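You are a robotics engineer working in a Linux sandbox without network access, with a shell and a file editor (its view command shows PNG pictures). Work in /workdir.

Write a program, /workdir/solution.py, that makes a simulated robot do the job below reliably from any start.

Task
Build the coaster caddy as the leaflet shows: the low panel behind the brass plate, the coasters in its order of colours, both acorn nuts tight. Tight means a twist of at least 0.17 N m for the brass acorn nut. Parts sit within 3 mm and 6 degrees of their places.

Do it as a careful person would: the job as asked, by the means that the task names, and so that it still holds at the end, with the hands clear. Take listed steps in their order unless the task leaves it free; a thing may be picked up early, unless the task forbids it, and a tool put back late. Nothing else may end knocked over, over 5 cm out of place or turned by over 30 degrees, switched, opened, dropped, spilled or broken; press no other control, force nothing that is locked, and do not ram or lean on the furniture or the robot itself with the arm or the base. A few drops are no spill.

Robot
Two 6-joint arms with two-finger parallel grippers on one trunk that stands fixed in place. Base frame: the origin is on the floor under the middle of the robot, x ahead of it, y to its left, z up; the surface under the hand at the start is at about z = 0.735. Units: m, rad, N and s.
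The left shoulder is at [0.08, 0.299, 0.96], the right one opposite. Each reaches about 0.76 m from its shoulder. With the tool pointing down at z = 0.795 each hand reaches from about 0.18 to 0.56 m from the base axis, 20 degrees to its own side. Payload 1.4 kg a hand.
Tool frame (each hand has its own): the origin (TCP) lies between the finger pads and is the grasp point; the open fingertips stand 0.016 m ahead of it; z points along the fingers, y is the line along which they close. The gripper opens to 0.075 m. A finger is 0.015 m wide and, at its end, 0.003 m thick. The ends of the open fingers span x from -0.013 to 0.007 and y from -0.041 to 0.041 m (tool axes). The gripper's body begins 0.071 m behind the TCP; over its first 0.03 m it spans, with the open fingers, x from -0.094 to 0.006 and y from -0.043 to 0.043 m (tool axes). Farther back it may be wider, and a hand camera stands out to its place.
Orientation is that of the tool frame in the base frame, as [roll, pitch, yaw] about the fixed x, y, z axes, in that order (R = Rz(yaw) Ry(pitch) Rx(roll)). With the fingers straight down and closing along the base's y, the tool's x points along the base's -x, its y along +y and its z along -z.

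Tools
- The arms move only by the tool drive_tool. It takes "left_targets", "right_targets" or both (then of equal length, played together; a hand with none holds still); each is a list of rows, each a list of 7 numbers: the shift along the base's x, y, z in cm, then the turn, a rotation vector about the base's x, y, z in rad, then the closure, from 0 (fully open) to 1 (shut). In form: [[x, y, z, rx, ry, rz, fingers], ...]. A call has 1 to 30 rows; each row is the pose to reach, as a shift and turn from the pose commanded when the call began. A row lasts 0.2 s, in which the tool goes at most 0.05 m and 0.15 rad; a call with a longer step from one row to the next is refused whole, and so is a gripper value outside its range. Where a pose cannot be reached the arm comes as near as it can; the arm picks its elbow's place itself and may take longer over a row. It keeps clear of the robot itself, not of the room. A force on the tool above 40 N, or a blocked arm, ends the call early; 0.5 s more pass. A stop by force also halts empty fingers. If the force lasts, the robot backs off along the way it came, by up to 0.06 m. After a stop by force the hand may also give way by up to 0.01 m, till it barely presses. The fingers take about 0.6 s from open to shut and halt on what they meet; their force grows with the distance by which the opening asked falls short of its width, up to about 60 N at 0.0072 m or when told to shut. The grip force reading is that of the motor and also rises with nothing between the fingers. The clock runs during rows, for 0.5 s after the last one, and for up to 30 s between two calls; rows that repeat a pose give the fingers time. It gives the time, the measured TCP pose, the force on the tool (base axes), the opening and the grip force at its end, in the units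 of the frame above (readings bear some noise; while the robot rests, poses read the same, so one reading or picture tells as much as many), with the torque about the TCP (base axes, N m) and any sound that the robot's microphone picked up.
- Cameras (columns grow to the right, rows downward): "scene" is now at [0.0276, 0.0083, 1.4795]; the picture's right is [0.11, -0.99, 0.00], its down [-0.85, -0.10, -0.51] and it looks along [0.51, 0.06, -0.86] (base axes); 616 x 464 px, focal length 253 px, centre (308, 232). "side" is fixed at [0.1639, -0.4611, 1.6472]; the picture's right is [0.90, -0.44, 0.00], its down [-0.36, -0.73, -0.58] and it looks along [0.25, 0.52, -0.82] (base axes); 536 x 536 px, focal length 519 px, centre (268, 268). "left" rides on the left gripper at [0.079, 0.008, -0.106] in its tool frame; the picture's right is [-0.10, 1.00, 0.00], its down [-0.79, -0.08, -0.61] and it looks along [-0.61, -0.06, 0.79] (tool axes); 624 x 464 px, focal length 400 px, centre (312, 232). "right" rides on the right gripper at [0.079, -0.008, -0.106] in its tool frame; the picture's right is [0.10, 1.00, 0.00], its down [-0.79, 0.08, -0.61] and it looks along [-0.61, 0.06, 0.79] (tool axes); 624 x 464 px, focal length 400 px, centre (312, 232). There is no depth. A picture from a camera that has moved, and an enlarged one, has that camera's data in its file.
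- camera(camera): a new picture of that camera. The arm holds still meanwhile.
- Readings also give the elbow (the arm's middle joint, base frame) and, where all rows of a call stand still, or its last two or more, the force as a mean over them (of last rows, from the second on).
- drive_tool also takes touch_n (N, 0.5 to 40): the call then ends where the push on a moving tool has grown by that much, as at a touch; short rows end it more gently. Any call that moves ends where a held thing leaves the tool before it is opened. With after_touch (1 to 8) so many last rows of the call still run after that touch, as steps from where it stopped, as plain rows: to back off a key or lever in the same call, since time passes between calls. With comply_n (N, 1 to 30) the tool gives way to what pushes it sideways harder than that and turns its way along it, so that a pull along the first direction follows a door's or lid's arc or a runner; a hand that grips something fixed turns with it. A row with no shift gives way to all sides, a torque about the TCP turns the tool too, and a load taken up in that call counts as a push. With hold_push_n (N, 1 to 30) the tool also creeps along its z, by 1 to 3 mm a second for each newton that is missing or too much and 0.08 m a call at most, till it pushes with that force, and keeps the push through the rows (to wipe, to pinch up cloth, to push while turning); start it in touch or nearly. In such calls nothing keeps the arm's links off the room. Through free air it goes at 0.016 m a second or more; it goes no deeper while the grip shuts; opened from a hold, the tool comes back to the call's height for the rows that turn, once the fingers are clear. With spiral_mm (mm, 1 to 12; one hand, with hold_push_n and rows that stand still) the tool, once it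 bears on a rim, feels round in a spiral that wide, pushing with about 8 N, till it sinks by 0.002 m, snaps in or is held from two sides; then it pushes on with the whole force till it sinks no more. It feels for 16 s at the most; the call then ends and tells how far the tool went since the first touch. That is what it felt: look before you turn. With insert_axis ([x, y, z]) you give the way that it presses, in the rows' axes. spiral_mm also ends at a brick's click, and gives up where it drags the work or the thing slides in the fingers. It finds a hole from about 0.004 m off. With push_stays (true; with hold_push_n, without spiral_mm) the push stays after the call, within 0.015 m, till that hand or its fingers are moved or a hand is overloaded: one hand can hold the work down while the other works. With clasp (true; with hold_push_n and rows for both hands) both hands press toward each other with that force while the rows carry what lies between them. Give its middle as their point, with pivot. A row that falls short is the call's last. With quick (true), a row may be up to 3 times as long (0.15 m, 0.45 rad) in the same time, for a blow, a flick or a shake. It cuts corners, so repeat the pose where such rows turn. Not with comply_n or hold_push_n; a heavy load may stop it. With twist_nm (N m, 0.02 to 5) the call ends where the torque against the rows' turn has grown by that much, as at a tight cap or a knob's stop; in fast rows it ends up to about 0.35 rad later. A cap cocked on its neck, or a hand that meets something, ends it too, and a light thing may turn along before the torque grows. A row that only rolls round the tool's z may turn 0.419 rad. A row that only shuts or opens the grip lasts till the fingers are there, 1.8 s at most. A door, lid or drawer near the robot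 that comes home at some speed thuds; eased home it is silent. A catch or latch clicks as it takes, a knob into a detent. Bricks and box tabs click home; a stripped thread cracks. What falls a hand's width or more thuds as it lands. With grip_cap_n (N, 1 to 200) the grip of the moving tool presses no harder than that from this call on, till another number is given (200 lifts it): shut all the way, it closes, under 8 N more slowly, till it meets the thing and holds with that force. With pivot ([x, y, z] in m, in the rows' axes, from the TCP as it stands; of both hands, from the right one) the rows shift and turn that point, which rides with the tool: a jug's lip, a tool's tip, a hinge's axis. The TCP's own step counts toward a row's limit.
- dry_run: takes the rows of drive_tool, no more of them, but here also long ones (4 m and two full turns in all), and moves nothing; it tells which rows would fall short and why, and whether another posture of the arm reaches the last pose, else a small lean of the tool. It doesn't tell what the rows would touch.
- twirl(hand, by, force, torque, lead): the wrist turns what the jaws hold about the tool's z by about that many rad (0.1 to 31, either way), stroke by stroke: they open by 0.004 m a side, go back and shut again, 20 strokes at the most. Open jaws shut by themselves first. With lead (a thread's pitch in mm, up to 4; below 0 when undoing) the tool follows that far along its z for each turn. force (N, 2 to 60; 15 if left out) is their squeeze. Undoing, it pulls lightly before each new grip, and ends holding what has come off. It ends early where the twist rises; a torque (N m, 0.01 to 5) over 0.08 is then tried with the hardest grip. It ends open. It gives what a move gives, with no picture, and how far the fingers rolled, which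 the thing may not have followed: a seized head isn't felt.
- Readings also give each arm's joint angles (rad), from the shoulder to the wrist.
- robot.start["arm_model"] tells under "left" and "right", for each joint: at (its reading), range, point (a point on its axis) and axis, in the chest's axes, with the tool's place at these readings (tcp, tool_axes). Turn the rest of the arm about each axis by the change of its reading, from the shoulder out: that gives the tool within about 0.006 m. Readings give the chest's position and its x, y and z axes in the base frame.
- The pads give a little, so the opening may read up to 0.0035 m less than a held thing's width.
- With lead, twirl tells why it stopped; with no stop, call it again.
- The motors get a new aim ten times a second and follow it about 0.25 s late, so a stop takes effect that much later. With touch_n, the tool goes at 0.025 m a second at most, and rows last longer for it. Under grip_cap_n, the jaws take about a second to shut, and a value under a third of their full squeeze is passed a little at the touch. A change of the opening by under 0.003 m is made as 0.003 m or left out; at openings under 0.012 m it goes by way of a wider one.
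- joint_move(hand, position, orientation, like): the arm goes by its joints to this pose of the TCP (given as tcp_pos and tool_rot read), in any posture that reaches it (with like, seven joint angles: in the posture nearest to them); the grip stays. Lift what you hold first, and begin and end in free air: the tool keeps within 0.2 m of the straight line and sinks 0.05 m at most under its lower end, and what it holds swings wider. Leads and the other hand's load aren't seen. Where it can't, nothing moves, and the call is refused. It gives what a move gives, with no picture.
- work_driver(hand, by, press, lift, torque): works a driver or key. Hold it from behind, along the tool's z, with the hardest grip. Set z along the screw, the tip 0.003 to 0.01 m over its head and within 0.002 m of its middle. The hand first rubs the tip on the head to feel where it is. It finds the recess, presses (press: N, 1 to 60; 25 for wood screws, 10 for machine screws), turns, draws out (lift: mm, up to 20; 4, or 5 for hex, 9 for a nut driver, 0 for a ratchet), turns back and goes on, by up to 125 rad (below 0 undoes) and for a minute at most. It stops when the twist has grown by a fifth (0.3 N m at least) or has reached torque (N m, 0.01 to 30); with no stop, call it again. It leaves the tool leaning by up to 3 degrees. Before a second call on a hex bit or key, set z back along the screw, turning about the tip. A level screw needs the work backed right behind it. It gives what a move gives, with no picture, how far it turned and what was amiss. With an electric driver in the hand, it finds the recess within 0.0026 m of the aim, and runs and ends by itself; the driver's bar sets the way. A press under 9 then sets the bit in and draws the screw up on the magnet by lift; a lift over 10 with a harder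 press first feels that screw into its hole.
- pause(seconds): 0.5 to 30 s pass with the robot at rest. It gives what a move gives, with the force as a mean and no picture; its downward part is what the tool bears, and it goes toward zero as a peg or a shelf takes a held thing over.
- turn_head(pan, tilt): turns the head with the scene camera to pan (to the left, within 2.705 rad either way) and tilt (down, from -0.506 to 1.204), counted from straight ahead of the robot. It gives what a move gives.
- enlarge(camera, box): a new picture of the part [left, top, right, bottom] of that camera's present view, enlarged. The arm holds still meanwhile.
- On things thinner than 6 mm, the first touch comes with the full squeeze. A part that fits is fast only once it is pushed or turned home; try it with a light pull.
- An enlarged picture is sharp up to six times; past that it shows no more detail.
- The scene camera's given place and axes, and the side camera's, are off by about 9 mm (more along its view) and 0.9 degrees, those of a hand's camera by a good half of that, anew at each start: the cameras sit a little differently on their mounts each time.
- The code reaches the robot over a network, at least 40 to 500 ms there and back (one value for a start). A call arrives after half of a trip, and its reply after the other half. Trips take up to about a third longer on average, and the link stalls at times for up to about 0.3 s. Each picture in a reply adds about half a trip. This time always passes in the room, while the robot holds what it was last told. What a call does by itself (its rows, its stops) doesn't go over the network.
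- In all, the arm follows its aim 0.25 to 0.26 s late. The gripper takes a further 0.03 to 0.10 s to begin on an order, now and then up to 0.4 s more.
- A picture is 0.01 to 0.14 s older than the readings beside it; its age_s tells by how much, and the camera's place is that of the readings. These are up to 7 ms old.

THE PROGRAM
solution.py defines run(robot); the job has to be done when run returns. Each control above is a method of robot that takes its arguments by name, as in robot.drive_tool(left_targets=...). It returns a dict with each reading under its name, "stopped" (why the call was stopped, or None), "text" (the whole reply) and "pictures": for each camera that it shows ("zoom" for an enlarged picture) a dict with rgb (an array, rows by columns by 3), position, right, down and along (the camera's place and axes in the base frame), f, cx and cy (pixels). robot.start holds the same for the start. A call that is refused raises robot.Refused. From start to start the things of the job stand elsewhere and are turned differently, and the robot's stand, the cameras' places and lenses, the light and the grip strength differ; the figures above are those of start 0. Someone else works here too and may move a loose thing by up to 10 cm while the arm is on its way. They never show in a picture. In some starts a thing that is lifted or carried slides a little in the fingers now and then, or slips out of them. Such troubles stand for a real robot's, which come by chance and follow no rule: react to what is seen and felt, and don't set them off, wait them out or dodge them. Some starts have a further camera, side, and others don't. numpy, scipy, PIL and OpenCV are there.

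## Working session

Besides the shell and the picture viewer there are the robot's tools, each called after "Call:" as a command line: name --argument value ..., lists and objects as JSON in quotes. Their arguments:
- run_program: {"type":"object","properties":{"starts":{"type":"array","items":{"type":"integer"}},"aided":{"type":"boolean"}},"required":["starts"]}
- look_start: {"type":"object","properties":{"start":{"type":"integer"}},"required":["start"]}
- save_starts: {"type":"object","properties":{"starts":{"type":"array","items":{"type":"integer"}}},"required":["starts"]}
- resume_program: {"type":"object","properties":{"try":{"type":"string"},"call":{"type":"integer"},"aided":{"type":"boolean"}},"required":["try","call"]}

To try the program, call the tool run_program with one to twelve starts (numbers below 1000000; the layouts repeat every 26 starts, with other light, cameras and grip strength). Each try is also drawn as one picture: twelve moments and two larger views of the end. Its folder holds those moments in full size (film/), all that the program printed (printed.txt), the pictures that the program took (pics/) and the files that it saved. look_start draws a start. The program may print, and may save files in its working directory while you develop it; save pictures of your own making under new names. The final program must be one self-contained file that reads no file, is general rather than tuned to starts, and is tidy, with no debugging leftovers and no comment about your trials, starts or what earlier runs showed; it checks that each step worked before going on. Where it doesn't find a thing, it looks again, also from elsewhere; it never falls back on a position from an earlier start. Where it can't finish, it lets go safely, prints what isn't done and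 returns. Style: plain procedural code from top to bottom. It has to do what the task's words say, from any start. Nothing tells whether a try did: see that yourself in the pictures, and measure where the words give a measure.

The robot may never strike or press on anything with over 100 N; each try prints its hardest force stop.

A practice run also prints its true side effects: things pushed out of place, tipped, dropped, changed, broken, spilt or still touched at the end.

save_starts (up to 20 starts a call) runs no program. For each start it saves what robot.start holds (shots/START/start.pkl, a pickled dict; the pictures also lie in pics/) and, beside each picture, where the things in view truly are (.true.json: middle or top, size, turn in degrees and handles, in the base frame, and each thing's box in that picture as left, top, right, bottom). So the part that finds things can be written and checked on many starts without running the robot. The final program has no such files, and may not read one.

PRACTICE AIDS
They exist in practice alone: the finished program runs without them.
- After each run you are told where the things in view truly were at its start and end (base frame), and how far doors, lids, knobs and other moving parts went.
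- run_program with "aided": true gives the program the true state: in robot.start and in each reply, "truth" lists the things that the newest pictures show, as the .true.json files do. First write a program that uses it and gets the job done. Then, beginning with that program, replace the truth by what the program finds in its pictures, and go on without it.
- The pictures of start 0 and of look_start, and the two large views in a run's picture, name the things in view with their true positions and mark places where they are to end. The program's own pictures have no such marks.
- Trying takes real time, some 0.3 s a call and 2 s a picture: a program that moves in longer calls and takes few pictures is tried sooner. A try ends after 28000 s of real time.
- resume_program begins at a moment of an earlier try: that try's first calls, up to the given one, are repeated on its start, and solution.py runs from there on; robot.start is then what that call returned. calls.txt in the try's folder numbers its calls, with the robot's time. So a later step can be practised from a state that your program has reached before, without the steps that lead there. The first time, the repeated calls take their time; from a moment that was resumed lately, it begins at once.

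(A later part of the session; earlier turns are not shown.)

View /tmp/a.png

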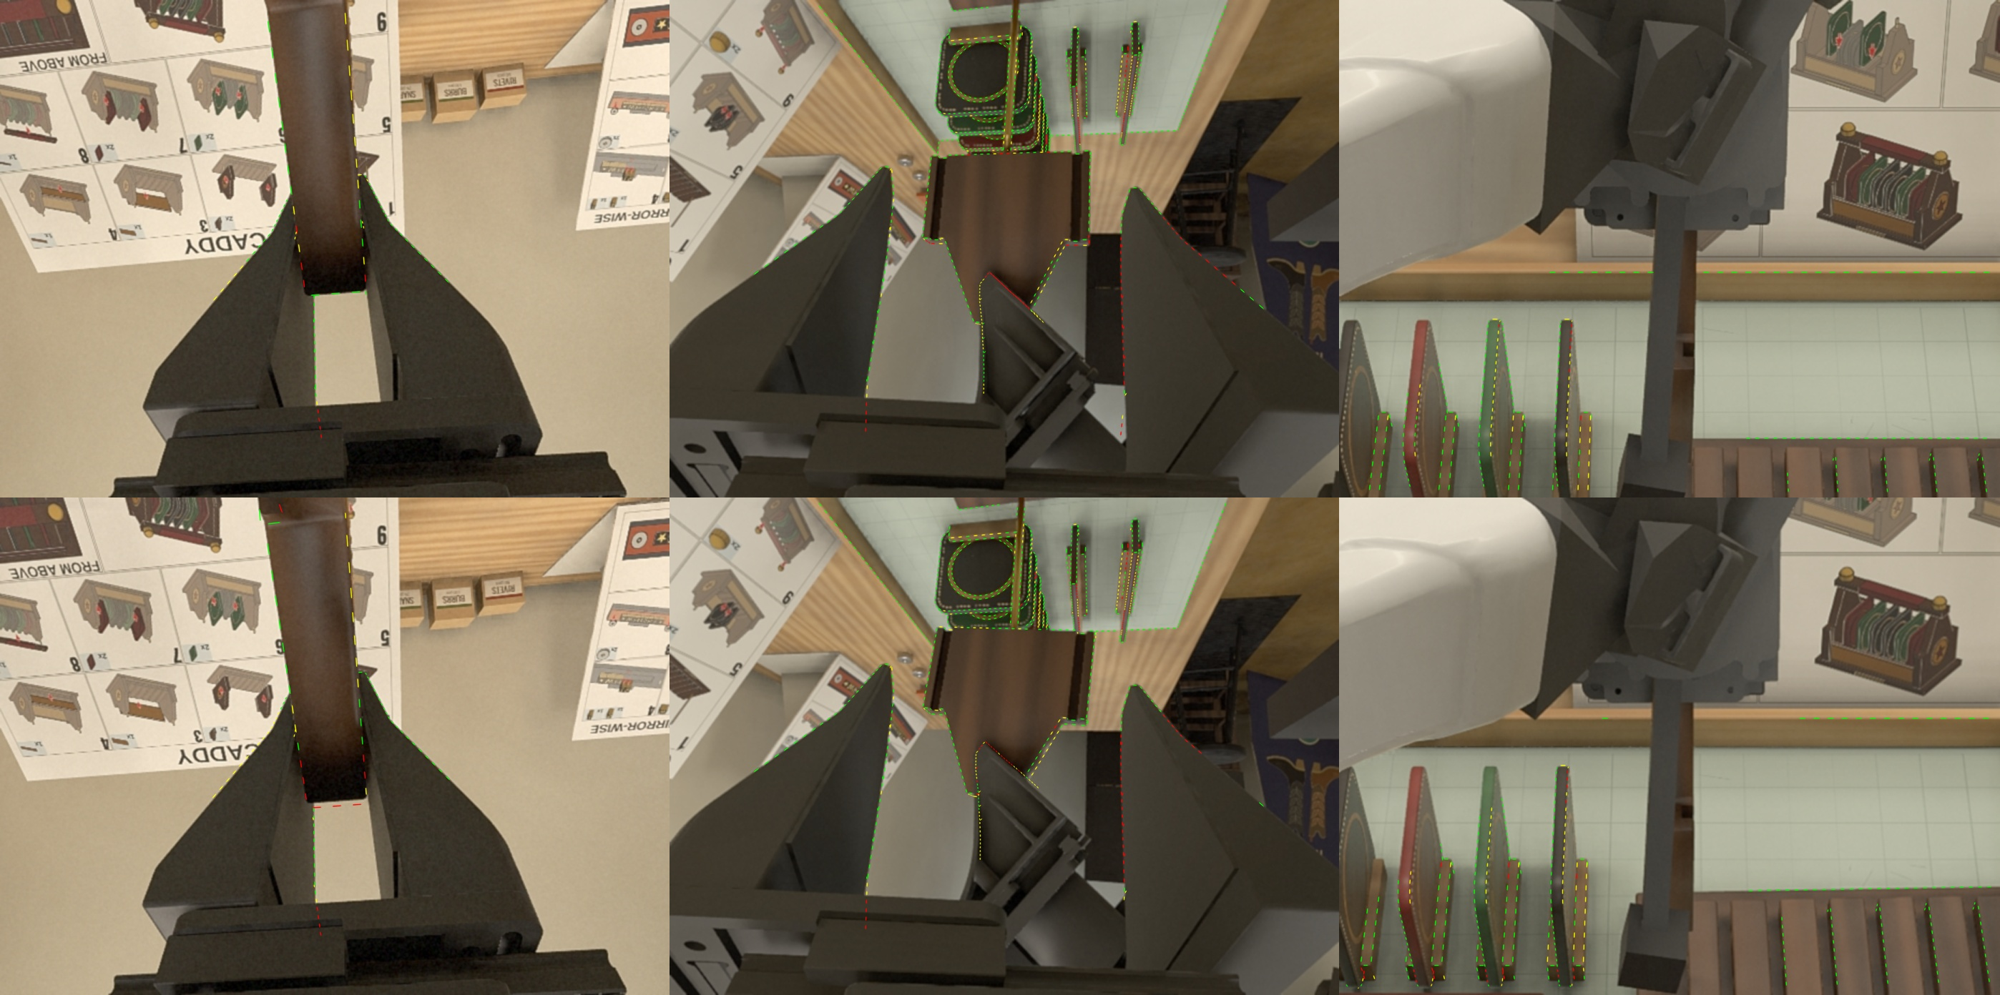

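```bash
cd /workdir/runs; awk '/^\[274\] PLAN/{f=1} /^\[284\]/{f=0} f' 015_start4/trace.txt | cut -c1-230; echo ...;  awk '/^\[335\] PLAN/{f=1} /^\[385\]|#385/{f=0} f' 015_start4/trace.txt | cut -c1-230
```

```text
[274] PLAN first black coaster r at [30.  0. 81.] yaw -0 pitch 45 goal [-9. -7. 10.] 5 cost 5.21 room 2.1 drop 0
  #275 t543.4 l30  F[2.4, -0.3, 1.4] Mz-0.01 gap 12.9 0.1  
  #276 t545.8 l9  F[1.3, 0.5, 0.9] Mz-0.03 gap 12.9 0.0  
  #277 t550.5 r20  F[-2.4, -2.3, -0.6] Mz0.06 gap 14.6 0.1  
[279] look board:222/0.77 base:107/0.75 first black coaster:34/0.32 rel  base [-10.13   5.58   4.75]
[279] TAKE first black coaster False
  #280 t558.7 r30  F[1.5, 0.0, 0.9] Mz-0.01 gap 14.6 0.1  
  #281 t560.5 r6  F[0.4, -0.2, -0.1] Mz-0.01 gap 14.6 0.1  
[282] look board:367/0.80 base:226/0.75 rel  base [-10.22   5.55   4.66]
[282] LOOK_FOR first black coaster True [ 39.57 149.89  -0.     0.02  -0.     0.02] None
[282] PLAN first black coaster r at [-30.   0.  81.] yaw -0 pitch 55 goal [-9. -7. 10.] 5 cost 3.27 room 2.8 drop 0
  #283 t572.5 r30  F[0.2, 0.3, 0.9] Mz0.05 gap 14.6 0.1  
  #284 t574.7 r8  F[-0.3, -0.2, 0.5] Mz0.01 gap 14.6 0.1  
[286] look board:173/0.82 base:52/0.90 first black coaster:42/0.48 rel  base [-10.22   5.88   4.91]
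  #287 t577.4 r3  F[0.1, -0.5, 1.3] Mz0.01 gap 14.6 0.0  
[287]    ->  err [-0.12  0.99  0.25 -0.37 -0.14  0.13]
  #288 t579.0 r5  F[-0.3, -0.6, 0.8] Mz0.02 gap 14.6 0.0  
[288]    ->  err [-0.48 -0.9  -0.65  0.21  0.07  0.21]
  #289 t580.0 r2  F[-1.7, -1.7, -0.5] Mz0.03 gap 14.6 0.1  
[289]    ->  err [ 0.94 -0.17 -0.17  0.17  0.1  -0.19]
  #290 t581.4 r3 {'grip_cap_n': 200} F[-0.8, -1.3, 0.0] Mz-0.02 gap 5.1 56.2  
  #291 t584.2 r11  F[0.2, 0.7, -1.2] Mz0.01 gap 5.1 55.8  
[291]    ->  err [ 2.48  0.46  1.34 -0.31  0.29 -0.34]
[291] TAKE first black coaster True
  #292 t588.2 r16  F[1.2, 1.6, -0.8] Mz0.03 gap 5.1 56.0  
  #293 t594.2 l24  F[0.6, -0.7, -0.3] Mz0.01 gap 74.8 0.0  
[296] look board:155/0.94 base:409/0.74 first black coaster:157/0.88 rel [ -3.39   0.11 111.02   0.1    0.23  -0.05] base [-9.96  5.51  4.73] grip [-0.31 -0.14 -0.39  0.07 -0.07 -0.05]
  #297 t600.0 r13  F[0.9, 0.1, 0.1] Mz0.03 gap 5.1 55.9  
[297]    ->  rel [ 0.29 -0.58 20.69 -0.02 -0.19 -0.09]
[300] look board:172/0.92 base:415/0.71 first black coaster:104/0.79 rel [-0.   -1.6  20.83 -0.08  0.24 -0.23] base [-9.93  5.55  4.78] grip [-0.56 -0.11 -0.2   0.04  0.41 -0.07]
  #301 t603.7 r3  F[-0.4, -0.9, -0.5] Mz0.01 gap 5.1 55.6  
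[301]    ->  rel [-0.2  -0.31 14.91 -0.31  0.3  -0.18]
  #302 t605.1 r4  F[-1.6, 0.7, 0.3] Mz-0.03 gap 5.1 56.1  
[302]    ->  rel [ 0.71 -0.34  8.6   0.13 -0.25  0.13]
[302] ENTER True
  #303 t606.3 r3 {'grip_cap_n': 200} F[-0.1, -0.4, 0.0] Mz0.01 gap 5.1 56.1  
[303]    ->  rel [-0.76 -0.55  2.97 -0.01 -0.25  0.07]
  #304 t607.3 r2 {'grip_cap_n': 200} F[-0.5, -0.6, 0.7] Mz-0.03 gap 5.1 56.1  
[304]    ->  rel [-0.43 -0.4   0.8  -0.05 -0.14  0.04]
  #305 t608.5 r3  F[-0.5, -0.3, 0.3] Mz-0.02 gap 12.9 0.1  
  #306 t610.1 r5  F[-0.3, 0.2, -1.4] Mz-0.04 gap 12.9 0.1  
[306]    ->  err [ 0.95 -0.7   1.23  0.13  0.    0.05]
[309] look board:149/0.94 base:323/0.67 first black coaster:114/0.74 rel [-0.04 -0.33 -0.1  -0.34 -0.17 -0.05] base [-10.     5.5    4.73]
[309] INSERT first black coaster True [-0.04 -0.33 -0.1  -0.34 -0.17 -0.05]
[309] FITTED first black coaster 0.34
[309] PLAN second black coaster l at [-10.   0.  81.] yaw -0 pitch 45 goal [-11.  18.  10.] 5 cost 1.61 room 4.9 drop 0
  #310 t615.6 l16  F[-2.2, 0.9, 0.0] Mz-0.02 gap 15.0 0.1  
[312] look board:275/0.77 base:78/0.71 second black coaster:77/0.65 rel  base [-10.12   5.77   4.85]
  #313 t618.3 l3  F[-0.3, 0.9, -0.1] Mz-0.01 gap 15.0 0.0  
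[313]    ->  err [-1.11 -0.41 -0.61  0.18  0.01 -0.1 ]
  #314 t619.9 l5  F[0.9, 0.4, 0.7] Mz0.01 gap 15.0 0.1  
[314]    ->  err [ 1.34  1.35 -0.59 -0.36  0.01 -0.01]
  #315 t620.9 l2  F[-1.2, 0.1, 0.0] Mz-0.01 gap 15.0 0.0  
[315]    ->  err [-0.34  0.74  0.26 -0.34 -0.06 -0.02]
  #316 t622.3 l3 {'grip_cap_n': 200} F[0.7, -0.6, 1.3] Mz0.01 gap 5.1 56.3  
  #317 t625.1 l11  F[0.9, -0.3, -0.6] Mz-0.02 gap 5.1 55.7  
[317]    ->  err [ 3.76 -0.36  3.84 -0.05  0.55  0.04]
[317] TAKE second black coaster True
  #318 t631.1 r25  F[-0.1, 0.3, -0.7] Mz-0.02 gap 12.9 0.0  
  #319 t635.4 l17  F[-1.3, 2.4, -0.4] Mz0.01 gap 5.1 55.9  
  #320 t640.8 r20  F[-0.2, -0.6, 0.7] Mz0.0 gap 75.1 0.0  
[323] look board:245/0.81 base:416/0.74 second black coaster:214/0.80 rel [ -3.9   -2.57 108.34  -0.59   1.58   0.05] base [-9.97  5.6   4.73] grip [4.2  0.28 3.17 0.1  1.71 0.06]
  #324 t647.3 l13  F[-0.4, 0.6, -0.1] Mz-0.02 gap 5.1 56.1  
[324]    ->  rel [-1.19  1.98 21.74  0.14  0.11 -0.12]
[327] look board:198/0.75 base:344/0.78 second black coaster:138/0.74 rel [-0.95  1.91 21.37  0.22  0.11 -0.23] base [-10.01   5.58   4.79] grip [4.24 0.27 3.35 0.04 1.71 0.12]
  #328 t651.5 l3  F[-1.7, 2.4, -1.0] Mz-0.01 gap 5.1 56.1  
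[328]    ->  rel [-0.52  0.37 15.75  0.37  0.11 -0.2 ]
  #329 t653.0 l4  F[0.0, -0.2, -0.2] Mz0.02 gap 5.1 56.1  
[329]    ->  rel [ 0.21 -0.33  8.92  0.01 -0.09 -0.03]
[329] ENTER True
  #330 t654.2 l3 {'grip_cap_n': 200} F[-0.7, 0.6, -0.5] Mz0.0 gap 5.1 56.2  
[330]    ->  rel [ 0.08  0.04  2.24  0.03 -0.08 -0.03]
  #331 t655.4 l3  F[0.6, -0.8, -0.1] Mz-0.01 gap 12.9 0.1  
  #332 t657.0 l5  F[-0.3, 1.2, -0.7] Mz-0.02 gap 12.9 0.3  
[332]    ->  err [ 1.62  0.34  1.35 -0.01 -0.13 -0.21]
[335] look board:247/0.76 base:341/0.72 second black coaster:117/0.78 rel [0.57 0.3  0.02 0.17 0.27 0.05] base [-10.03   5.56   4.79]
[335] INSERT second black coaster True [0.57 0.3  0.02 0.17 0.27 0.05]
[335] FITTED second black coaster 0.65
[335] PLAN first green coaster r at [-30.   0.  81.] yaw -0 pitch 55 goal [ -7. -33.  10.] 5 cost 1.70 room 7.0 drop 0
  #336 t665.9 l30  F[2.1, 1.0, 1.5] Mz0.03 gap 12.9 0.1  
  #337 t667.9 l7  F[0.0, -0.5, 1.6] Mz0.02 gap 12.9 0.1  
  #338 t675.8 r29  F[-1.1, -1.6, 0.2] Mz0.01 gap 15.3 0.1  
[340] look board:147/0.82 base:13/0.92 first green coaster:38/0.32 rel  base [-10.3    6.01   5.07]
[340] TAKE first green coaster False
  #341 t684.4 r30  F[-0.7, 0.0, -1.2] Mz0.02 gap 15.3 0.0  
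  #342 t686.9 r9  F[1.7, -0.7, 0.5] Mz-0.02 gap 15.3 0.0  
[343] look board:402/0.72 base:178/0.74 rel  base [-10.22   5.68   4.76]
[343] LOOK_FOR first green coaster True [ 39.57 186.83  -0.    -0.06  -0.01   0.07] None
[343] PLAN first green coaster l at [-30.   0.  81.] yaw -0 pitch 55 goal [ -7. -33.  10.] 5 cost 1.90 room 8.0 drop 0
  #344 t696.5 l25  F[-0.6, 0.7, -0.4] Mz0.0 gap 16.0 0.2  
[346] look board:158/0.75 base:144/0.63 first green coaster:47/0.43 rel  base [-10.18   5.61   4.82]
  #347 t699.4 l3  F[-1.0, 0.9, 0.3] Mz0.0 gap 16.0 0.0  
[347]    ->  err [-0.82 -1.   -0.42  0.47  0.07 -0.06]
  #348 t701.0 l5  F[-0.7, -0.1, 0.3] Mz0.04 gap 16.0 0.1  
[348]    ->  err [ 0.02  1.17 -1.03 -0.08 -0.24 -0.28]
  #349 t702.0 l2  F[-1.3, 0.6, 0.6] Mz-0.02 gap 16.0 0.0  
[349]    ->  err [-0.15 -0.24  1.65 -0.33 -0.33 -0.07]
  #350 t703.4 l3 {'grip_cap_n': 200} F[0.3, 0.3, 1.6] Mz0.01 gap 5.1 55.9  
  #351 t706.3 l11  F[-0.1, 0.4, -0.9] Mz0.02 gap 5.1 55.9  
[351]    ->  err [ 3.21  0.07  1.14 -0.07  0.56  0.24]
[351] TAKE first green coaster True
  #352 t710.2 l15  F[-1.2, 3.3, -1.1] Mz-0.04 gap 5.1 56.0  
  #353 t715.3 r17  F[-1.4, 0.6, 0.5] Mz-0.01 gap 75.1 0.1  
[356] look board:194/0.93 base:213/0.72 first green coaster:159/0.84 rel [  0.16   1.43 113.62   0.08  -0.15   0.11] base [-9.97  5.7   4.76] grip [ 0.41  0.17 -1.88 -0.06  0.3   0.09]
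  #357 t720.8 l13  F[-0.5, -0.8, 0.2] Mz-0.04 gap 5.1 56.5  ['left hand out of reach, approached as far as the arm can: row 8 (row 8: the arm would meet the other arm; short by 0.012 m and 0.0 rad)']
  #358 t722.4 pause {'seconds': 1} F[-1.8, 0.3, -0.8] Mz0.01 gap 75.1 0.1  
[358]    -> False rel [-1.45  0.78 54.22  0.22 -0.03  0.11]
[361] look board:207/0.90 base:217/0.73 first green coaster:121/0.83 rel [-7.67  0.84 49.94  0.24  4.67  0.06] base [-9.92  5.74  4.77] grip [ 2.06  0.17 -0.31 -0.06  5.01  0.14]
  #362 t726.9 l14  F[0.3, -0.6, 0.6] Mz0.01 gap 5.1 56.2  ['left hand out of reach, approached as far as the arm can: row 4 (row 4: the arm would meet the other arm; short by 0.004 m and 0.017 rad)']
  #363 t728.5 pause {'seconds': 1} F[0.2, -0.4, 0.3] Mz-0.01 gap 75.1 0.1  
[363]    -> False rel [-5.64 -0.27 46.82 -0.01  4.13 -0.  ]
  #364 t729.7 l15  F[0.2, -0.3, -0.2] Mz0.03 gap 5.1 56.1  ['left hand out of reach, approached as far as the arm can: row 3 (row 3: the arm would meet the other arm; short by 0.004 m and 0.0 rad)']
  #365 t731.3 pause {'seconds': 1} F[-1.6, -0.2, 0.2] Mz0.02 gap 75.1 0.0  
[365]    -> False rel [-5.68 -0.22 46.72 -0.01  4.14 -0.01]
[368] look board:210/0.91 base:218/0.72 first green coaster:118/0.86 rel [-6.12 -0.43 46.57 -0.05  4.99 -0.  ] base [-9.94  5.76  4.76] grip [ 1.34  0.15 -0.12 -0.06  5.86  0.13]
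  #369 t735.0 l5  F[0.6, 1.1, -0.6] Mz0.0 gap 5.1 56.1  ['left hand out of reach, approached as far as the arm can: row 1 (row 1: the arm would meet the other arm; short by 0.004 m and 0.017 rad)']
  #370 t736.6 pause {'seconds': 1} F[-0.6, -1.1, -1.1] Mz0.01 gap 75.1 0.1  
[370]    -> False rel [-6.25 -0.1  46.41  0.03  5.   -0.01]
  #371 t737.6 l12  F[0.1, 0.5, 0.0] Mz0.0 gap 5.1 56.1  ['left hand out of reach, approached as far as the arm can: row 2 (row 2: the arm would meet the other arm; short by 0.003 m and 0.0 rad)']
  #372 t739.2 pause {'seconds': 1} F[-0.6, -0.8, -0.1] Mz-0.01 gap 75.1 0.1  
[372]    -> False rel [-6.25 -0.09 46.31  0.03  5.   -0.01]
  #373 t740.5 l15  F[-0.7, 0.0, 0.0] Mz0.01 gap 5.1 56.2  ['left hand out of reach, approached as far as the arm can: row 3 (row 3: the arm would meet the other arm; short by 0.004 m and 0.017 rad)']
  #374 t742.0 pause {'seconds': 1} F[-0.7, -0.6, -0.9] Mz0.02 gap 75.1 0.2  
[374]    -> False rel [-6.25 -0.08 46.01  0.03  5.   -0.01]
[377] look board:212/0.91 base:217/0.72 first green coaster:117/0.85 rel [-6.37 -0.11 46.2  -0.    5.28 -0.  ] base [-9.89  5.74  4.76] grip [ 1.07  0.15 -0.09 -0.06  6.16  0.12]
  #378 t745.5 l5  F[-0.1, 0.2, -1.2] Mz0.01 gap 5.1 55.2  ['left hand out of reach, approached as far as the arm can: row 1 (row 1: the arm would meet the other arm; short by 0.005 m and 0.017 rad)']
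  #379 t747.1 pause {'seconds': 1} F[-0.6, 0.0, -0.3] Mz0.03 gap 75.1 0.1  
[379]    -> False rel [-6.4  -0.11 46.11  0.    5.28 -0.  ]
  #380 t748.4 l12  F[-0.3, 0.3, 0.5] Mz0.01 gap 5.1 55.3  ['left hand out of reach, approached as far as the arm can: row 3 (row 3: the arm would meet the other arm; short by 0.004 m and 0.017 rad)']
  #381 t750.0 pause {'seconds': 1} F[-0.8, -0.3, -0.1] Mz0.0 gap 75.1 0.1  
[381]    -> False rel [-6.4  -0.11 46.11  0.    5.28 -0.  ]
  #382 t751.2 l15  F[-0.1, -1.3, -1.0] Mz-0.01 gap 5.1 56.1  ['left hand out of reach, approached as far as the arm can: row 3 (row 3: the arm would meet the other arm; short by 0.006 m and 0.017 rad)']
  #383 t752.8 pause {'seconds': 1} F[-0.5, -0.3, -0.1] Mz-0.02 gap 75.1 0.1  
[383]    -> False rel [-6.4  -0.11 46.    0.    5.28 -0.  ]
[386] look board:211/0.90 base:217/0.72 first green coaster:118/0.85 rel [-6.32 -0.01 45.96 -0.    5.18  0.  ] base [-9.88  5.73  4.75] grip [ 1.23  0.13 -0.16 -0.06  6.05  0.11]
  #387 t756.9 l5  F[0.0, 0.4, -0.2] Mz0.04 gap 5.1 56.0  ['left hand out of reach, approached as far as the arm can: row 1 (row 1: the arm would meet the other arm; short by 0.004 m and 0.017 rad)']
  #388 t758.4 pause {'seconds': 1} F[0.2, -0.8, 0.0] Mz-0.03 gap 75.1 0.0  
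[388]    -> False rel [-6.33  0.15 45.95  0.03  5.18  0.06]
  #389 t759.7 l12  F[0.4, 0.0, 1.0] Mz0.01 gap 5.1 56.6  ['left hand out of reach, approached as far as the arm can: row 3 (row 3: the arm would meet the other arm; short by 0.005 m and 0.017 rad)']
  #390 t761.3 pause {'seconds': 1} F[-0.3, 0.3, -0.5] Mz0.0 gap 75.1 0.1  
[390]    -> False rel [-6.33  0.15 45.95  0.03  5.18  0.06]
  #391 t762.5 l15  F[0.3, 0.0, -0.4] Mz-0.02 gap 5.1 55.2  ['left hand out of reach, approached as far as the arm can: row 3 (row 3: the arm would meet the other arm; short by 0.005 m and 0.017 rad)']
  #392 t764.1 pause {'seconds': 1} F[-0.9, -0.5, 0.4] Mz0.0 gap 75.1 0.1  
[392]    -> False rel [-6.45 -0.03 45.93  0.01  5.19 -0.05]
[395] look board:211/0.91 base:217/0.72 first green coaster:118/0.85 rel [-6.26  0.11 45.79  0.02  5.16 -0.03] base [-9.88  5.74  4.74] grip [ 1.24  0.13 -0.09 -0.06  6.02  0.11]
  #396 t768.1 l5  F[-0.5, -0.4, 0.0] Mz0.02 gap 5.1 56.3  ['left hand out of reach, approached as far as the arm can: row 1 (row 1: the arm would meet the other arm; short by 0.005 m and 0.017 rad)']
  #397 t769.7 pause {'seconds': 1} F[0.6, 0.2, 0.0] Mz0.02 gap 75.1 0.1  
[397]    -> False rel [-6.28  0.1  45.7   0.02  5.16 -0.03]
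  #398 t770.9 l12  F[0.0, -0.2, -0.2] Mz0.0 gap 5.1 55.9  ['left hand out of reach, approached as far as the arm can: row 3 (row 3: the arm would meet the other arm; short by 0.005 m and 0.017 rad)']
  #399 t772.5 pause {'seconds': 1} F[-0.3, -0.2, -0.5] Mz-0.01 gap 75.1 0.1  
[399]    -> False rel [-6.28  0.1  45.7   0.02  5.16 -0.03]
  #400 t773.7 l15  F[-0.5, 0.4, -0.2] Mz0.01 gap 5.1 55.8  ['left hand out of reach, approached as far as the arm can: row 3 (row 3: the arm would meet the other arm; short by 0.004 m and 0.017 rad)']
  #401 t775.3 pause {'seconds': 1} F[-0.4, 0.0, -0.5] Mz0.01 gap 75.1 0.1  
[401]    -> False rel [-6.28  0.1  45.7   0.02  5.16 -0.03]
[404] look board:212/0.91 base:217/0.73 first green coaster:118/0.88 rel [-5.85  0.2  45.63  0.04  4.69 -0.03] base [-9.89  5.74  4.75] grip [ 1.65  0.16 -0.2  -0.06  5.55  0.11]
  #405 t777.8 l5  F[-0.3, 0.2, 1.2] Mz0.04 gap 5.1 55.8  ['left hand out of reach, approached as far as the arm can: row 1 (row 1: the arm would meet the other arm; short by 0.004 m and 0.017 rad)']
  #406 t779.4 pause {'seconds': 1} F[-0.1, -0.2, 0.0] Mz-0.01 gap 75.1 0.0  
[406]    -> False rel [-5.87  0.18 45.62  0.04  4.69 -0.03]
  #407 t780.6 l12  F[0.9, -0.7, -0.3] Mz0.02 gap 5.1 56.4  ['left hand out of reach, approached as far as the arm can: row 3 (row 3: the arm would meet the other arm; short by 0.005 m and 0.017 rad)']
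  #408 t782.2 pause {'seconds': 1} F[-0.3, -0.5, -0.2] Mz0.01 gap 75.1 0.1  
[408]    -> False rel [-5.87  0.18 45.62  0.04  4.69 -0.03]
  #409 t783.4 l15  F[0.0, 0.8, -0.1] Mz-0.06 gap 5.1 56.1  ['left hand out of reach, approached as far as the arm can: row 3 (row 3: the arm would meet the other arm; short by 0.004 m and 0.017 rad)']
  #410 t785.0 pause {'seconds': 1} F[0.4, -0.7, -0.1] Mz0.02 gap 75.1 0.0  
[410]    -> False rel [-5.87  0.18 45.62  0.04  4.69 -0.03]
[413] look board:211/0.90 base:217/0.74 first green coaster:118/0.88 rel [-5.93  0.25 45.61  0.06  4.79 -0.03] base [-9.88  5.74  4.75] grip [ 1.6   0.16 -0.2  -0.07  5.65  0.13]
  #414 t787.4 l5  F[0.2, 0.5, -0.1] Mz0.01 gap 5.1 56.3  ['left hand out of reach, approached as far as the arm can: row 1 (row 1: the arm would meet the other arm; short by 0.004 m and 0.017 rad)']
  #415 t788.9 pause {'seconds': 1} F[-0.2, -0.8, -0.1] Mz0.06 gap 75.1 0.0  
[415]    -> False rel [-5.99  0.3  45.61  0.06  4.79 -0.03]
  #416 t790.2 l12  F[-1.2, 0.0, -0.8] Mz0.02 gap 5.1 56.4  ['left hand out of reach, approached as far as the arm can: row 3 (row 3: the arm would meet the other arm; short by 0.007 m and 0.017 rad)']
< truncated lines 170-1048 >
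... {'twist_nm': 0.15} F[-3.1, -1.3, 0.4] Mz0.05 gap 23.8 56.3  
  #664 t1226.7 r3  F[-2.5, -0.4, -0.3] Mz-0.01 gap 33.7 0.3  
[665] look board:139/0.90 base:0/0.00 right nut:35/0.57 rel [ 0.25  0.22  5.04  0.    0.04 -3.34] base [-13.16   1.38   3.37]
  #666 t1233.4 r28  F[-2.3, -0.7, -0.6] Mz-0.04 gap 33.7 0.1  
  #667 t1234.8 r3 {'grip_cap_n': 200} F[-1.9, 1.2, 0.1] Mz-0.01 gap 23.5 56.0  
  #668 t1241.2 r29 {'twist_nm': 0.15} F[-1.5, -0.1, 0.1] Mz-0.01 gap 23.5 55.7  
  #669 t1242.5 r3  F[0.6, 0.0, 1.1] Mz0.03 gap 33.3 0.1  
[670] look board:135/0.90 base:0/0.00 right nut:35/0.29 rel [ 0.19  0.19  4.56  0.    0.04 -3.37] base [-13.19   1.27   3.36]
  #671 t1249.1 r28  F[0.5, -0.7, 0.8] Mz-0.03 gap 33.3 0.1  
  #672 t1250.5 r3 {'grip_cap_n': 200} F[-4.0, -0.7, 0.3] Mz0.0 gap 23.8 56.0  
  #673 t1258.1 r29 {'twist_nm': 0.15} F[-0.9, 0.6, 1.5] Mz0.07 gap 23.8 55.5  
  #674 t1259.3 r3  F[-0.3, -0.1, 0.5] Mz0.01 gap 33.7 0.1  
[675] look board:138/0.90 base:0/0.00 right nut:35/0.46 rel [ 0.09  0.14  4.05  0.    0.04 -3.36] base [-12.89   1.32   3.42]
  #676 t1266.0 r28  F[-0.1, -0.1, -0.2] Mz0.0 gap 33.7 0.0  
  #677 t1267.4 r3 {'grip_cap_n': 200} F[-2.6, -0.5, -0.1] Mz0.0 gap 23.5 56.4  
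  #678 t1275.8 r29 {'twist_nm': 0.15} F[-4.6, -1.6, -1.1] Mz0.02 gap 23.5 56.3  
  #679 t1277.0 r3  F[-1.0, 0.2, -0.6] Mz-0.01 gap 33.3 0.1  
[680] look board:137/0.90 base:0/0.00 right nut:35/0.54 rel [ 0.19  0.21  3.62  0.    0.04 -3.42] base [-12.54   1.18   3.46]
  #681 t1283.8 r28  F[-2.1, 0.0, -0.9] Mz0.0 gap 33.3 0.1  
  #682 t1285.2 r3 {'grip_cap_n': 200} F[-2.6, 0.6, 0.5] Mz0.01 gap 23.8 55.9  
  #683 t1294.0 r29 {'twist_nm': 0.15} F[3.6, 0.8, 2.7] Mz0.01 gap 23.8 55.9  
  #684 t1295.3 r3  F[1.2, -0.3, 0.2] Mz0.03 gap 34.0 0.2  
[685] look board:135/0.90 base:0/0.00 right nut:35/0.46 rel [ 0.07  0.11  3.12  0.    0.04 -3.46] base [-12.34   1.18   3.56]
  #686 t1301.9 r28  F[-0.4, 0.1, 0.8] Mz-0.05 gap 34.0 0.1  
  #687 t1303.3 r3 {'grip_cap_n': 200} F[-1.5, -1.1, 0.2] Mz0.0 gap 23.1 55.8  
  #688 t1311.3 r29 {'twist_nm': 0.15} F[-4.3, -1.1, 1.1] Mz0.02 gap 23.1 56.3  
  #689 t1312.6 r3  F[-1.4, 0.1, 0.2] Mz0.02 gap 33.3 0.1  
[690] look board:135/0.90 base:0/0.00 right nut:35/0.49 rel [ 0.12  0.12  2.77  0.01  0.04 -3.56] base [-12.17   1.16   3.62]
  #691 t1319.2 r28  F[1.1, 0.8, 1.3] Mz-0.01 gap 33.3 0.1  
  #692 t1320.6 r3 {'grip_cap_n': 200} F[-1.6, 0.3, 0.3] Mz0.0 gap 23.8 56.0  
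  #693 t1329.9 r29 {'twist_nm': 0.15} F[-0.5, 0.0, 1.7] Mz0.05 gap 23.8 56.3  
  #694 t1331.1 r3  F[-2.3, -1.4, 0.1] Mz0.0 gap 34.0 0.0  
[695] look board:135/0.90 base:0/0.00 right nut:35/0.54 rel [ 0.09  0.13  2.33  0.01  0.04 -3.62] base [-12.07   1.26   3.64]
  #696 t1337.7 r28  F[-1.6, 0.0, -0.5] Mz-0.01 gap 34.0 0.0  
  #697 t1339.2 r3 {'grip_cap_n': 200} F[-0.7, -0.1, 0.0] Mz0.01 gap 23.5 56.1  
  #698 t1346.8 r29 {'twist_nm': 0.15} F[-3.0, -1.8, -0.3] Mz0.03 gap 23.5 56.5  
  #699 t1348.0 r3  F[-2.2, -1.2, -0.3] Mz-0.01 gap 33.3 0.0  
[700] look board:135/0.90 base:0/0.00 right nut:34/0.59 rel [-0.03  0.03  1.76  0.01  0.03 -3.64] base [-11.97   1.26   3.64]
  #701 t1354.7 r28  F[3.2, 0.3, 0.5] Mz0.01 gap 33.3 0.1  
  #702 t1356.1 r3 {'grip_cap_n': 200} F[0.7, 0.3, 0.4] Mz-0.02 gap 23.8 55.6  
  #703 t1364.9 r29 {'twist_nm': 0.15} F[-4.6, -2.6, 0.5] Mz0.03 gap 23.8 55.7  
  #704 t1366.1 r3  F[-1.4, -2.1, -0.6] Mz0.01 gap 34.0 0.0  
[705] look board:134/0.90 base:0/0.00 right nut:35/0.49 rel [ 0.16  0.16  1.77  0.    0.04 -3.64] base [-11.83   1.37   3.62]
  #706 t1372.9 r28  F[-2.4, 0.3, -1.2] Mz0.04 gap 34.0 0.0  
  #707 t1374.3 r3 {'grip_cap_n': 200} F[1.8, 0.2, 1.9] Mz0.02 gap 23.5 56.3  
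  #708 t1380.9 r29 {'twist_nm': 0.15} F[1.8, 0.4, 0.9] Mz0.06 gap 23.5 56.2  
  #709 t1382.1 r3  F[0.4, -0.9, 0.0] Mz0.01 gap 33.3 0.1  
[710] look board:135/0.90 base:0/0.00 right nut:35/0.49 rel [ 0.12  0.13  1.34  0.01  0.03 -3.62] base [-11.94   1.48   3.64]
  #711 t1388.9 r28  F[-4.0, -0.3, -0.6] Mz-0.02 gap 33.3 0.1  
  #712 t1390.3 r3 {'grip_cap_n': 200} F[1.5, 0.2, 1.7] Mz0.02 gap 23.8 56.2  
  #713 t1398.3 r29 {'twist_nm': 0.15} F[-3.1, -1.3, -0.1] Mz0.02 gap 23.8 56.2  
  #714 t1399.6 r3  F[-1.6, -0.4, -0.4] Mz0.01 gap 34.0 0.1  
[715] look board:134/0.90 base:0/0.00 right nut:35/0.51 rel [ 0.13  0.12  1.03  0.    0.04 -3.64] base [-11.7    1.37   3.61]
  #716 t1406.3 r28  F[-0.5, 0.8, -0.2] Mz0.04 gap 34.0 0.1  
  #717 t1408.1 r3 {'grip_cap_n': 200} F[0.6, -0.1, 1.1] Mz-0.01 gap 23.5 56.4  
  #718 t1414.5 r29 {'twist_nm': 0.15} F[-3.5, -2.4, 0.0] Mz0.01 gap 23.5 56.2  
  #719 t1415.8 r3  F[-1.4, -0.6, -1.1] Mz0.0 gap 33.3 0.1  
[720] look board:134/0.90 base:0/0.00 right nut:35/0.46 rel [ 0.01  0.06  0.54  0.01  0.03 -3.61] base [-11.56   1.37   3.68]
  #721 t1422.6 r28  F[-2.3, -0.6, -1.1] Mz0.01 gap 33.3 0.1  
  #722 t1424.0 r3 {'grip_cap_n': 200} F[1.9, 0.2, 1.6] Mz-0.01 gap 23.8 55.8  
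  #723 t1433.7 r29 {'twist_nm': 0.15} F[-1.5, -1.6, 1.8] Mz-0.02 gap 23.8 55.9  
  #724 t1434.9 r3  F[-2.0, -0.1, -0.5] Mz-0.01 gap 33.7 0.0  
[725] look board:134/0.90 base:0/0.00 right nut:35/0.51 rel [ 0.    0.04  0.22  0.01  0.03 -3.68] base [-11.43   1.18   3.67]
  #726 t1441.5 r28  F[1.9, 0.3, -0.3] Mz-0.01 gap 33.7 0.1  
  #727 t1443.0 r3 {'grip_cap_n': 200} F[-0.9, 0.7, -0.3] Mz0.01 gap 23.5 56.1  
  #728 t1452.6 r29 {'twist_nm': 0.15} F[-0.7, -0.6, 0.2] Mz0.01 gap 23.5 56.6  
  #729 t1453.8 r3  F[0.7, 0.1, 0.6] Mz-0.01 gap 33.3 0.0  
[730] look board:135/0.90 base:0/0.00 right nut:35/0.57 rel [ 0.05  0.12 -0.14  0.    0.03 -3.67] base [-11.28   1.42   3.68]
  #731 t1460.5 r28  F[-4.2, -1.0, -1.4] Mz0.0 gap 33.3 0.1  
  #732 t1461.9 r3 {'grip_cap_n': 200} F[1.8, 1.0, 1.6] Mz0.01 gap 23.8 56.2  
  #733 t1468.6 r29 {'twist_nm': 0.15} F[0.6, -0.5, 0.3] Mz-0.03 gap 23.8 55.9 stopped in row 19 (right hand): the torque grew by the amount asked; the commanded pose is now the measured one ['stopped in row 19 (right hand): the to
  #734 t1470.0 r3  F[0.6, -0.1, 0.4] Mz0.0 gap 33.7 0.1  
[735] look board:126/0.94 base:24/0.25 right nut:26/0.42 rel [-0.03  0.06 -0.56  0.01  0.03 -3.68] base [-11.32   1.66   3.56]
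  #736 t1473.7 r13  F[-4.1, -0.4, -0.7] Mz-0.02 gap 33.7 0.0  
  #737 t1475.1 r3 {'grip_cap_n': 200} F[-2.5, 0.7, -0.2] Mz-0.02 gap 23.8 56.3  
  #738 t1476.3 r3  F[0.9, -0.1, 0.8] Mz0.07 gap 23.8 55.8  
  #739 t1477.5 r3  F[2.2, -0.3, 1.6] Mz0.1 gap 23.8 55.6  
  #740 t1478.7 r3  F[2.4, 0.1, 3.5] Mz0.14 gap 23.5 56.3  
  #741 t1479.9 r3  F[2.8, -0.7, 3.0] Mz0.09 gap 23.5 56.2  
  #742 t1481.1 r3  F[2.2, -0.3, 0.8] Mz0.14 gap 23.5 56.4  
  #743 t1482.3 r3  F[1.8, 0.4, 1.4] Mz0.17 gap 23.5 56.3  
  #744 t1483.5 r3  F[1.7, -0.4, 0.5] Mz0.21 gap 23.5 56.5  
  #745 t1484.7 r3  F[2.0, 0.2, 1.7] Mz0.19 gap 23.1 56.3  
  #746 t1486.0 r3  F[1.5, -0.3, 1.2] Mz0.27 gap 23.1 56.3  
  #747 t1487.2 r3  F[2.7, -0.2, 0.4] Mz0.27 gap 23.1 56.1  
  #748 t1488.4 r3  F[2.0, 0.0, 1.4] Mz0.38 gap 23.1 56.1  
  #749 t1489.5 r3  F[1.3, -1.0, 0.0] Mz0.39 gap 23.5 55.8  
[749] WRENCH True
  #750 t1490.8 r3  F[-0.2, -0.1, 0.7] Mz0.0 gap 33.3 0.1  
[751] look board:79/0.95 base:17/0.71 right nut:26/0.27 rel [-0.14  0.11 -0.98  0.    0.03 -3.56] base [-11.41   1.7    3.72]
  #752 t1492.8 r5  F[-0.4, 0.4, -0.7] Mz-0.01 gap 33.3 0.0  
[752]    ->  err [ 0.95  0.21  0.42 -0.    0.13 -0.08]
[752] TIGHT right nut
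[752] PLAN left nut r at [-6.  2. 18.] yaw -20 pitch 35 goal [-18.  95. 153.] 84 cost 0.90 room 7.0 drop 0
  #753 t1497.6 r16  F[0.7, 0.3, 0.3] Mz0.0 gap 33.3 0.1  
[755] look board:220/0.75 base:0/0.00 left nut:67/0.93 rel  base [-11.54   1.71   3.62]
  #756 t1499.6 r3  F[0.2, -0.3, 0.7] Mz-0.03 gap 33.3 0.1  
[756]    ->  err [-0.58 -0.86 -1.42  0.15 -0.27  0.14]
  #757 t1501.0 r4  F[0.4, 0.5, 0.7] Mz0.01 gap 33.3 0.0  
[757]    ->  err [-0.99  0.13  0.38 -0.13 -0.25 -0.24]
  #758 t1502.8 r3 {'grip_cap_n': 200} F[-0.8, 0.4, 0.4] Mz0.0 gap 23.5 56.7  
  #759 t1505.4 r10  F[0.3, 0.8, -1.0] Mz-0.02 gap 23.5 55.9  
[759]    ->  err [ 4.67 -0.44  1.94  0.06  0.39 -0.04]
[759] TAKE left nut True
  #760 t1511.8 l28  F[1.2, 0.9, -0.1] Mz0.01 gap 75.1 0.0  
  #761 t1516.8 r21  F[0.3, 0.2, -1.3] Mz-0.02 gap 23.5 56.1  
  #762 t1521.9 l18  F[0.1, 0.3, 0.0] Mz-0.02 gap 75.1 0.0  
[765] look board:626/0.77 base:222/0.41 left nut:74/0.64 rel [-1.35 -3.25 36.95 -0.22 -0.42 -0.35] base [-11.91   2.18   3.69] grip [ 0.47  0.02  0.04 -0.   -0.43 -0.  ]
  #766 t1526.4 r5  F[-1.9, -0.7, -0.6] Mz0.01 gap 23.5 55.8  
[766]    ->  rel [ 1.03  0.75 10.36  0.03 -0.03  0.25]
[769] look board:572/0.71 base:197/0.57 left nut:67/0.48 rel [0.96 0.5  9.97 0.25 0.65 0.22] base [-12.13   2.31   3.7 ] grip [ 0.25  0.02  0.42 -0.    0.28 -0.  ]
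  #770 t1530.6 r3  F[1.9, 0.5, -0.5] Mz-0.03 gap 23.5 55.8  
[770]    ->  rel [-0.39  1.06  4.41  0.09  0.17  0.2 ]
  #771 t1532.0 r4  F[-0.3, 1.0, -0.6] Mz0.01 gap 23.5 55.7  
[771]    ->  rel [-0.22 -0.23 -0.24 -0.09 -0.11 -0.12]
[771] ENTER True
[774] look board:566/0.71 base:181/0.64 left nut:75/0.27 rel [-0.13  0.1  -0.56  0.04  0.16 -0.19] base [-12.17   2.35   3.73] grip [ 0.21  0.01  0.27 -0.    0.59 -0.  ]
[774] SNAP right grip [-1.87  0.02  1.18 -0.    9.16 -0.  ]
[774] look board:567/0.71 base:181/0.64 left nut:71/0.45 rel [-0.49  0.34 -0.97  3.11  8.59 -0.23] base [-12.2    2.35   3.76] grip [-1.99  0.04  1.29 -0.01  9.56 -0.  ]
  #775 t1536.8 r3  F[-4.6, -4.3, -11.2] Mz0.1 gap 23.5 55.7  
[775]    ->  rel [-12.2   10.31  21.22   6.27  11.44  -0.5 ]
[775] INSERT left nut False [-12.2   10.31  21.22   6.27  11.44  -0.5 ]
  #776 t1538.5 r5  F[2.2, -0.2, -8.2] Mz0.08 gap 23.5 56.3  
  #777 t1540.4 l3  F[1.3, -0.8, 0.4] Mz0.01 gap 75.1 0.0  
[780] look board:533/0.68 base:208/0.18 left nut:79/0.28 rel [-10.98   3.24  19.23   1.92   2.66  -2.29] base [-12.78   2.62   3.86] grip [-2.62  0.01  3.61  0.    9.21 -0.  ]
[781] LOOK_FOR base False [-12.78   2.62  -0.01   0.01  -0.03   3.86] None
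[781] INSERT left nut False [-10.98   3.24  19.23   1.92   2.66  -2.29]
  #782 t1574.2 r24  F[-5.0, 2.0, 8.7] Mz0.05 gap 25.2 55.7 stopped in row 22 (right hand): the force on the tool passed its limit at 52 N (the readings are from after the stop) (forearm on the other arm); the commanded pose is now
  #783 t1575.8 pause {'seconds': 1} F[-4.8, 1.2, 7.2] Mz0.01 gap 25.2 56.1  ['stops so far: 1, the hardest at 52 N']
[783] travel failed right [-118.33   23.75   63.68]
  #784 t1580.4 r24  F[-3.6, -3.0, 7.7] Mz0.09 gap 23.5 55.9 stopped in row 19 (right hand): the force on the tool passed its limit at 42 N (the readings are from after the stop); the commanded pose is now the measured one ['stops 
  #785 t1582.0 pause {'seconds': 1} F[-4.5, -2.7, 6.4] Mz0.04 gap 23.5 56.1  ['stops so far: 2, the hardest at 52 N']
[785] travel failed right [-111.75    9.67   63.68]
  #786 t1586.3 r22  F[-7.2, -5.7, 9.5] Mz0.06 gap 25.5 55.6 stopped in row 18 (right hand): the force on the tool passed its limit at 43 N (the readings are from after the stop); the commanded pose is now the measured one ['stops 
  #787 t1587.9 pause {'seconds': 1} F[-5.1, -4.3, 7.0] Mz0.03 gap 25.5 56.1  ['stops so far: 3, the hardest at 52 N']
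[787] travel failed right [-118.33  -36.25   63.68]
  #788 t1592.0 r22  F[-4.1, -5.7, 5.1] Mz0.08 gap 23.5 55.8 stopped in row 17 (right hand): the arm was blocked; the commanded pose is now the measured one ['stops so far: 4, the hardest at 52 N', 'stopped in row 17 (right hand): 
  #789 t1593.6 pause {'seconds': 1} F[-3.3, -3.9, 4.4] Mz0.08 gap 23.5 56.0  ['stops so far: 4, the hardest at 52 N']
[789] travel failed right [-111.75  -50.33   63.68]
  #790 t1598.8 r27  F[-7.2, -5.3, 8.1] Mz0.04 gap 25.2 56.4 stopped in row 22 (right hand): the force on the tool passed its limit at 43 N (the readings are from after the stop); the commanded pose is now the measured one ['stops 
  #791 t1600.4 pause {'seconds': 1} F[-5.1, -5.3, 8.4] Mz0.05 gap 25.2 56.4  ['stops so far: 5, the hardest at 52 N']
[791] travel failed right [-118.33   83.75   63.68]
  #792 t1605.3 r24  F[0.7, 0.7, 2.1] Mz0.05 gap 0.0 39.9 stopped in row 20 (right hand): the held thing left the tool; the commanded pose is now the measured one ['stops so far: 5, the hardest at 52 N', 'stopped in row 20 (right h
  #793 t1607.0 pause {'seconds': 1} F[0.5, 0.0, 1.7] Mz-0.04 gap 0.0 40.0  ['stops so far: 5, the hardest at 52 N']
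  #794 t1608.8 r6  F[-0.6, -0.1, -1.3] Mz0.03 gap 0.0 40.2  ['stops so far: 5, the hardest at 52 N']
[794]    ->  err [19.98  2.22 -3.79 -0.65  4.25  0.11]
  #795 t1612.9 l17  F[1.0, 0.4, 0.5] Mz0.02 gap 75.1 0.0  ['stops so far: 5, the hardest at 52 N']
  #796 t1619.7 r30  F[0.1, 1.0, -1.6] Mz-0.01 gap 0.0 40.1  ['stops so far: 5, the hardest at 52 N']
[797] look board:180/0.93 base:0/0.00 rel [-396.13 -111.98 -152.98    0.01    0.03  -83.88] base [-12.78   2.62   3.86]
[797] SNAP left nut [ 178.78 -250.18    0.01    0.      0.01   -0.02]
[797] SNAP left nut [ 178.96 -192.26   -0.     -0.     -0.     -0.02]
[797] SNAP left nut [ 178.84 -162.72   -0.     -0.      0.     -0.02]
[797] SNAP left nut [ 178.99 -222.03    0.01    0.      0.01   -0.02]
[797] LOOK_FOR left nut False [  49.9  -310.03   -0.     -0.     -0.     -0.02] None
[798] look board:276/0.93 base:110/0.00 rel [-395.38 -112.68 -152.98    0.01    0.03  -83.85] base [-13.42   1.97   3.83]
[798] SNAP left nut [ 179.02 -244.78    0.01   -0.      0.01   -0.02]
[798] SNAP left nut [ 178.95 -185.11    0.01    0.      0.01   -0.02]
[798] LOOK_FOR left nut False [  49.9  -310.03   -0.     -0.     -0.     -0.02] None
[799] look board:592/0.70 base:195/0.06 rel [-395.12 -112.86 -152.98    0.01    0.03  -83.84] base [-13.54   1.75   3.82]
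[799] LOOK_FOR left nut False [  49.9  -310.03   -0.     -0.     -0.     -0.02] None
  #800 t1637.5 r11  F[-0.8, 0.6, -0.1] Mz-0.03 gap 0.0 39.3  ['stops so far: 5, the hardest at 52 N']
[801] look board:206/0.92 base:77/0.04 rel [-396.03 -111.07 -152.99    0.01    0.03  -84.05] base [-12.85   2.24   4.04]
[801] SNAP left nut [178.56  90.08   0.01  -0.     0.01  -0.01]
[801] SNAP left nut [178.67  28.68   0.01  -0.     0.01  -0.02]
[801] LOOK_FOR left nut False [  49.9  -310.03   -0.     -0.     -0.     -0.02] None
  #802 t1645.7 r14  F[0.5, 0.4, -0.2] Mz0.02 gap 0.0 40.5  ['stops so far: 5, the hardest at 52 N']
[803] look board:164/0.77 base:23/0.00 rel [-396.03 -111.07 -152.99    0.01    0.03  -84.05] base [-12.85   2.24   4.04]
[803] LOOK_FOR left nut False [  49.9  -310.03   -0.     -0.     -0.     -0.02] None
[803] travel failed right [  13.83 -466.26  190.27]
  #804 t1651.9 r11  F[-0.2, 0.4, -0.2] Mz-0.05 gap 0.0 39.5  ['stops so far: 5, the hardest at 52 N']
[804] travel failed left [ -92.6  -237.47  189.92]
[804] travel failed left [ -97.28 -372.55  189.92]
[804] travel failed left [  13.88 -154.23  189.92]
[804] real 3950 {'drive_tool': (452, 3003), 'turn_head': (1, 2), 'camera': (197, 243), 'enlarge': (111, 148), 'pause': (43, 125)} cpu 403
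```

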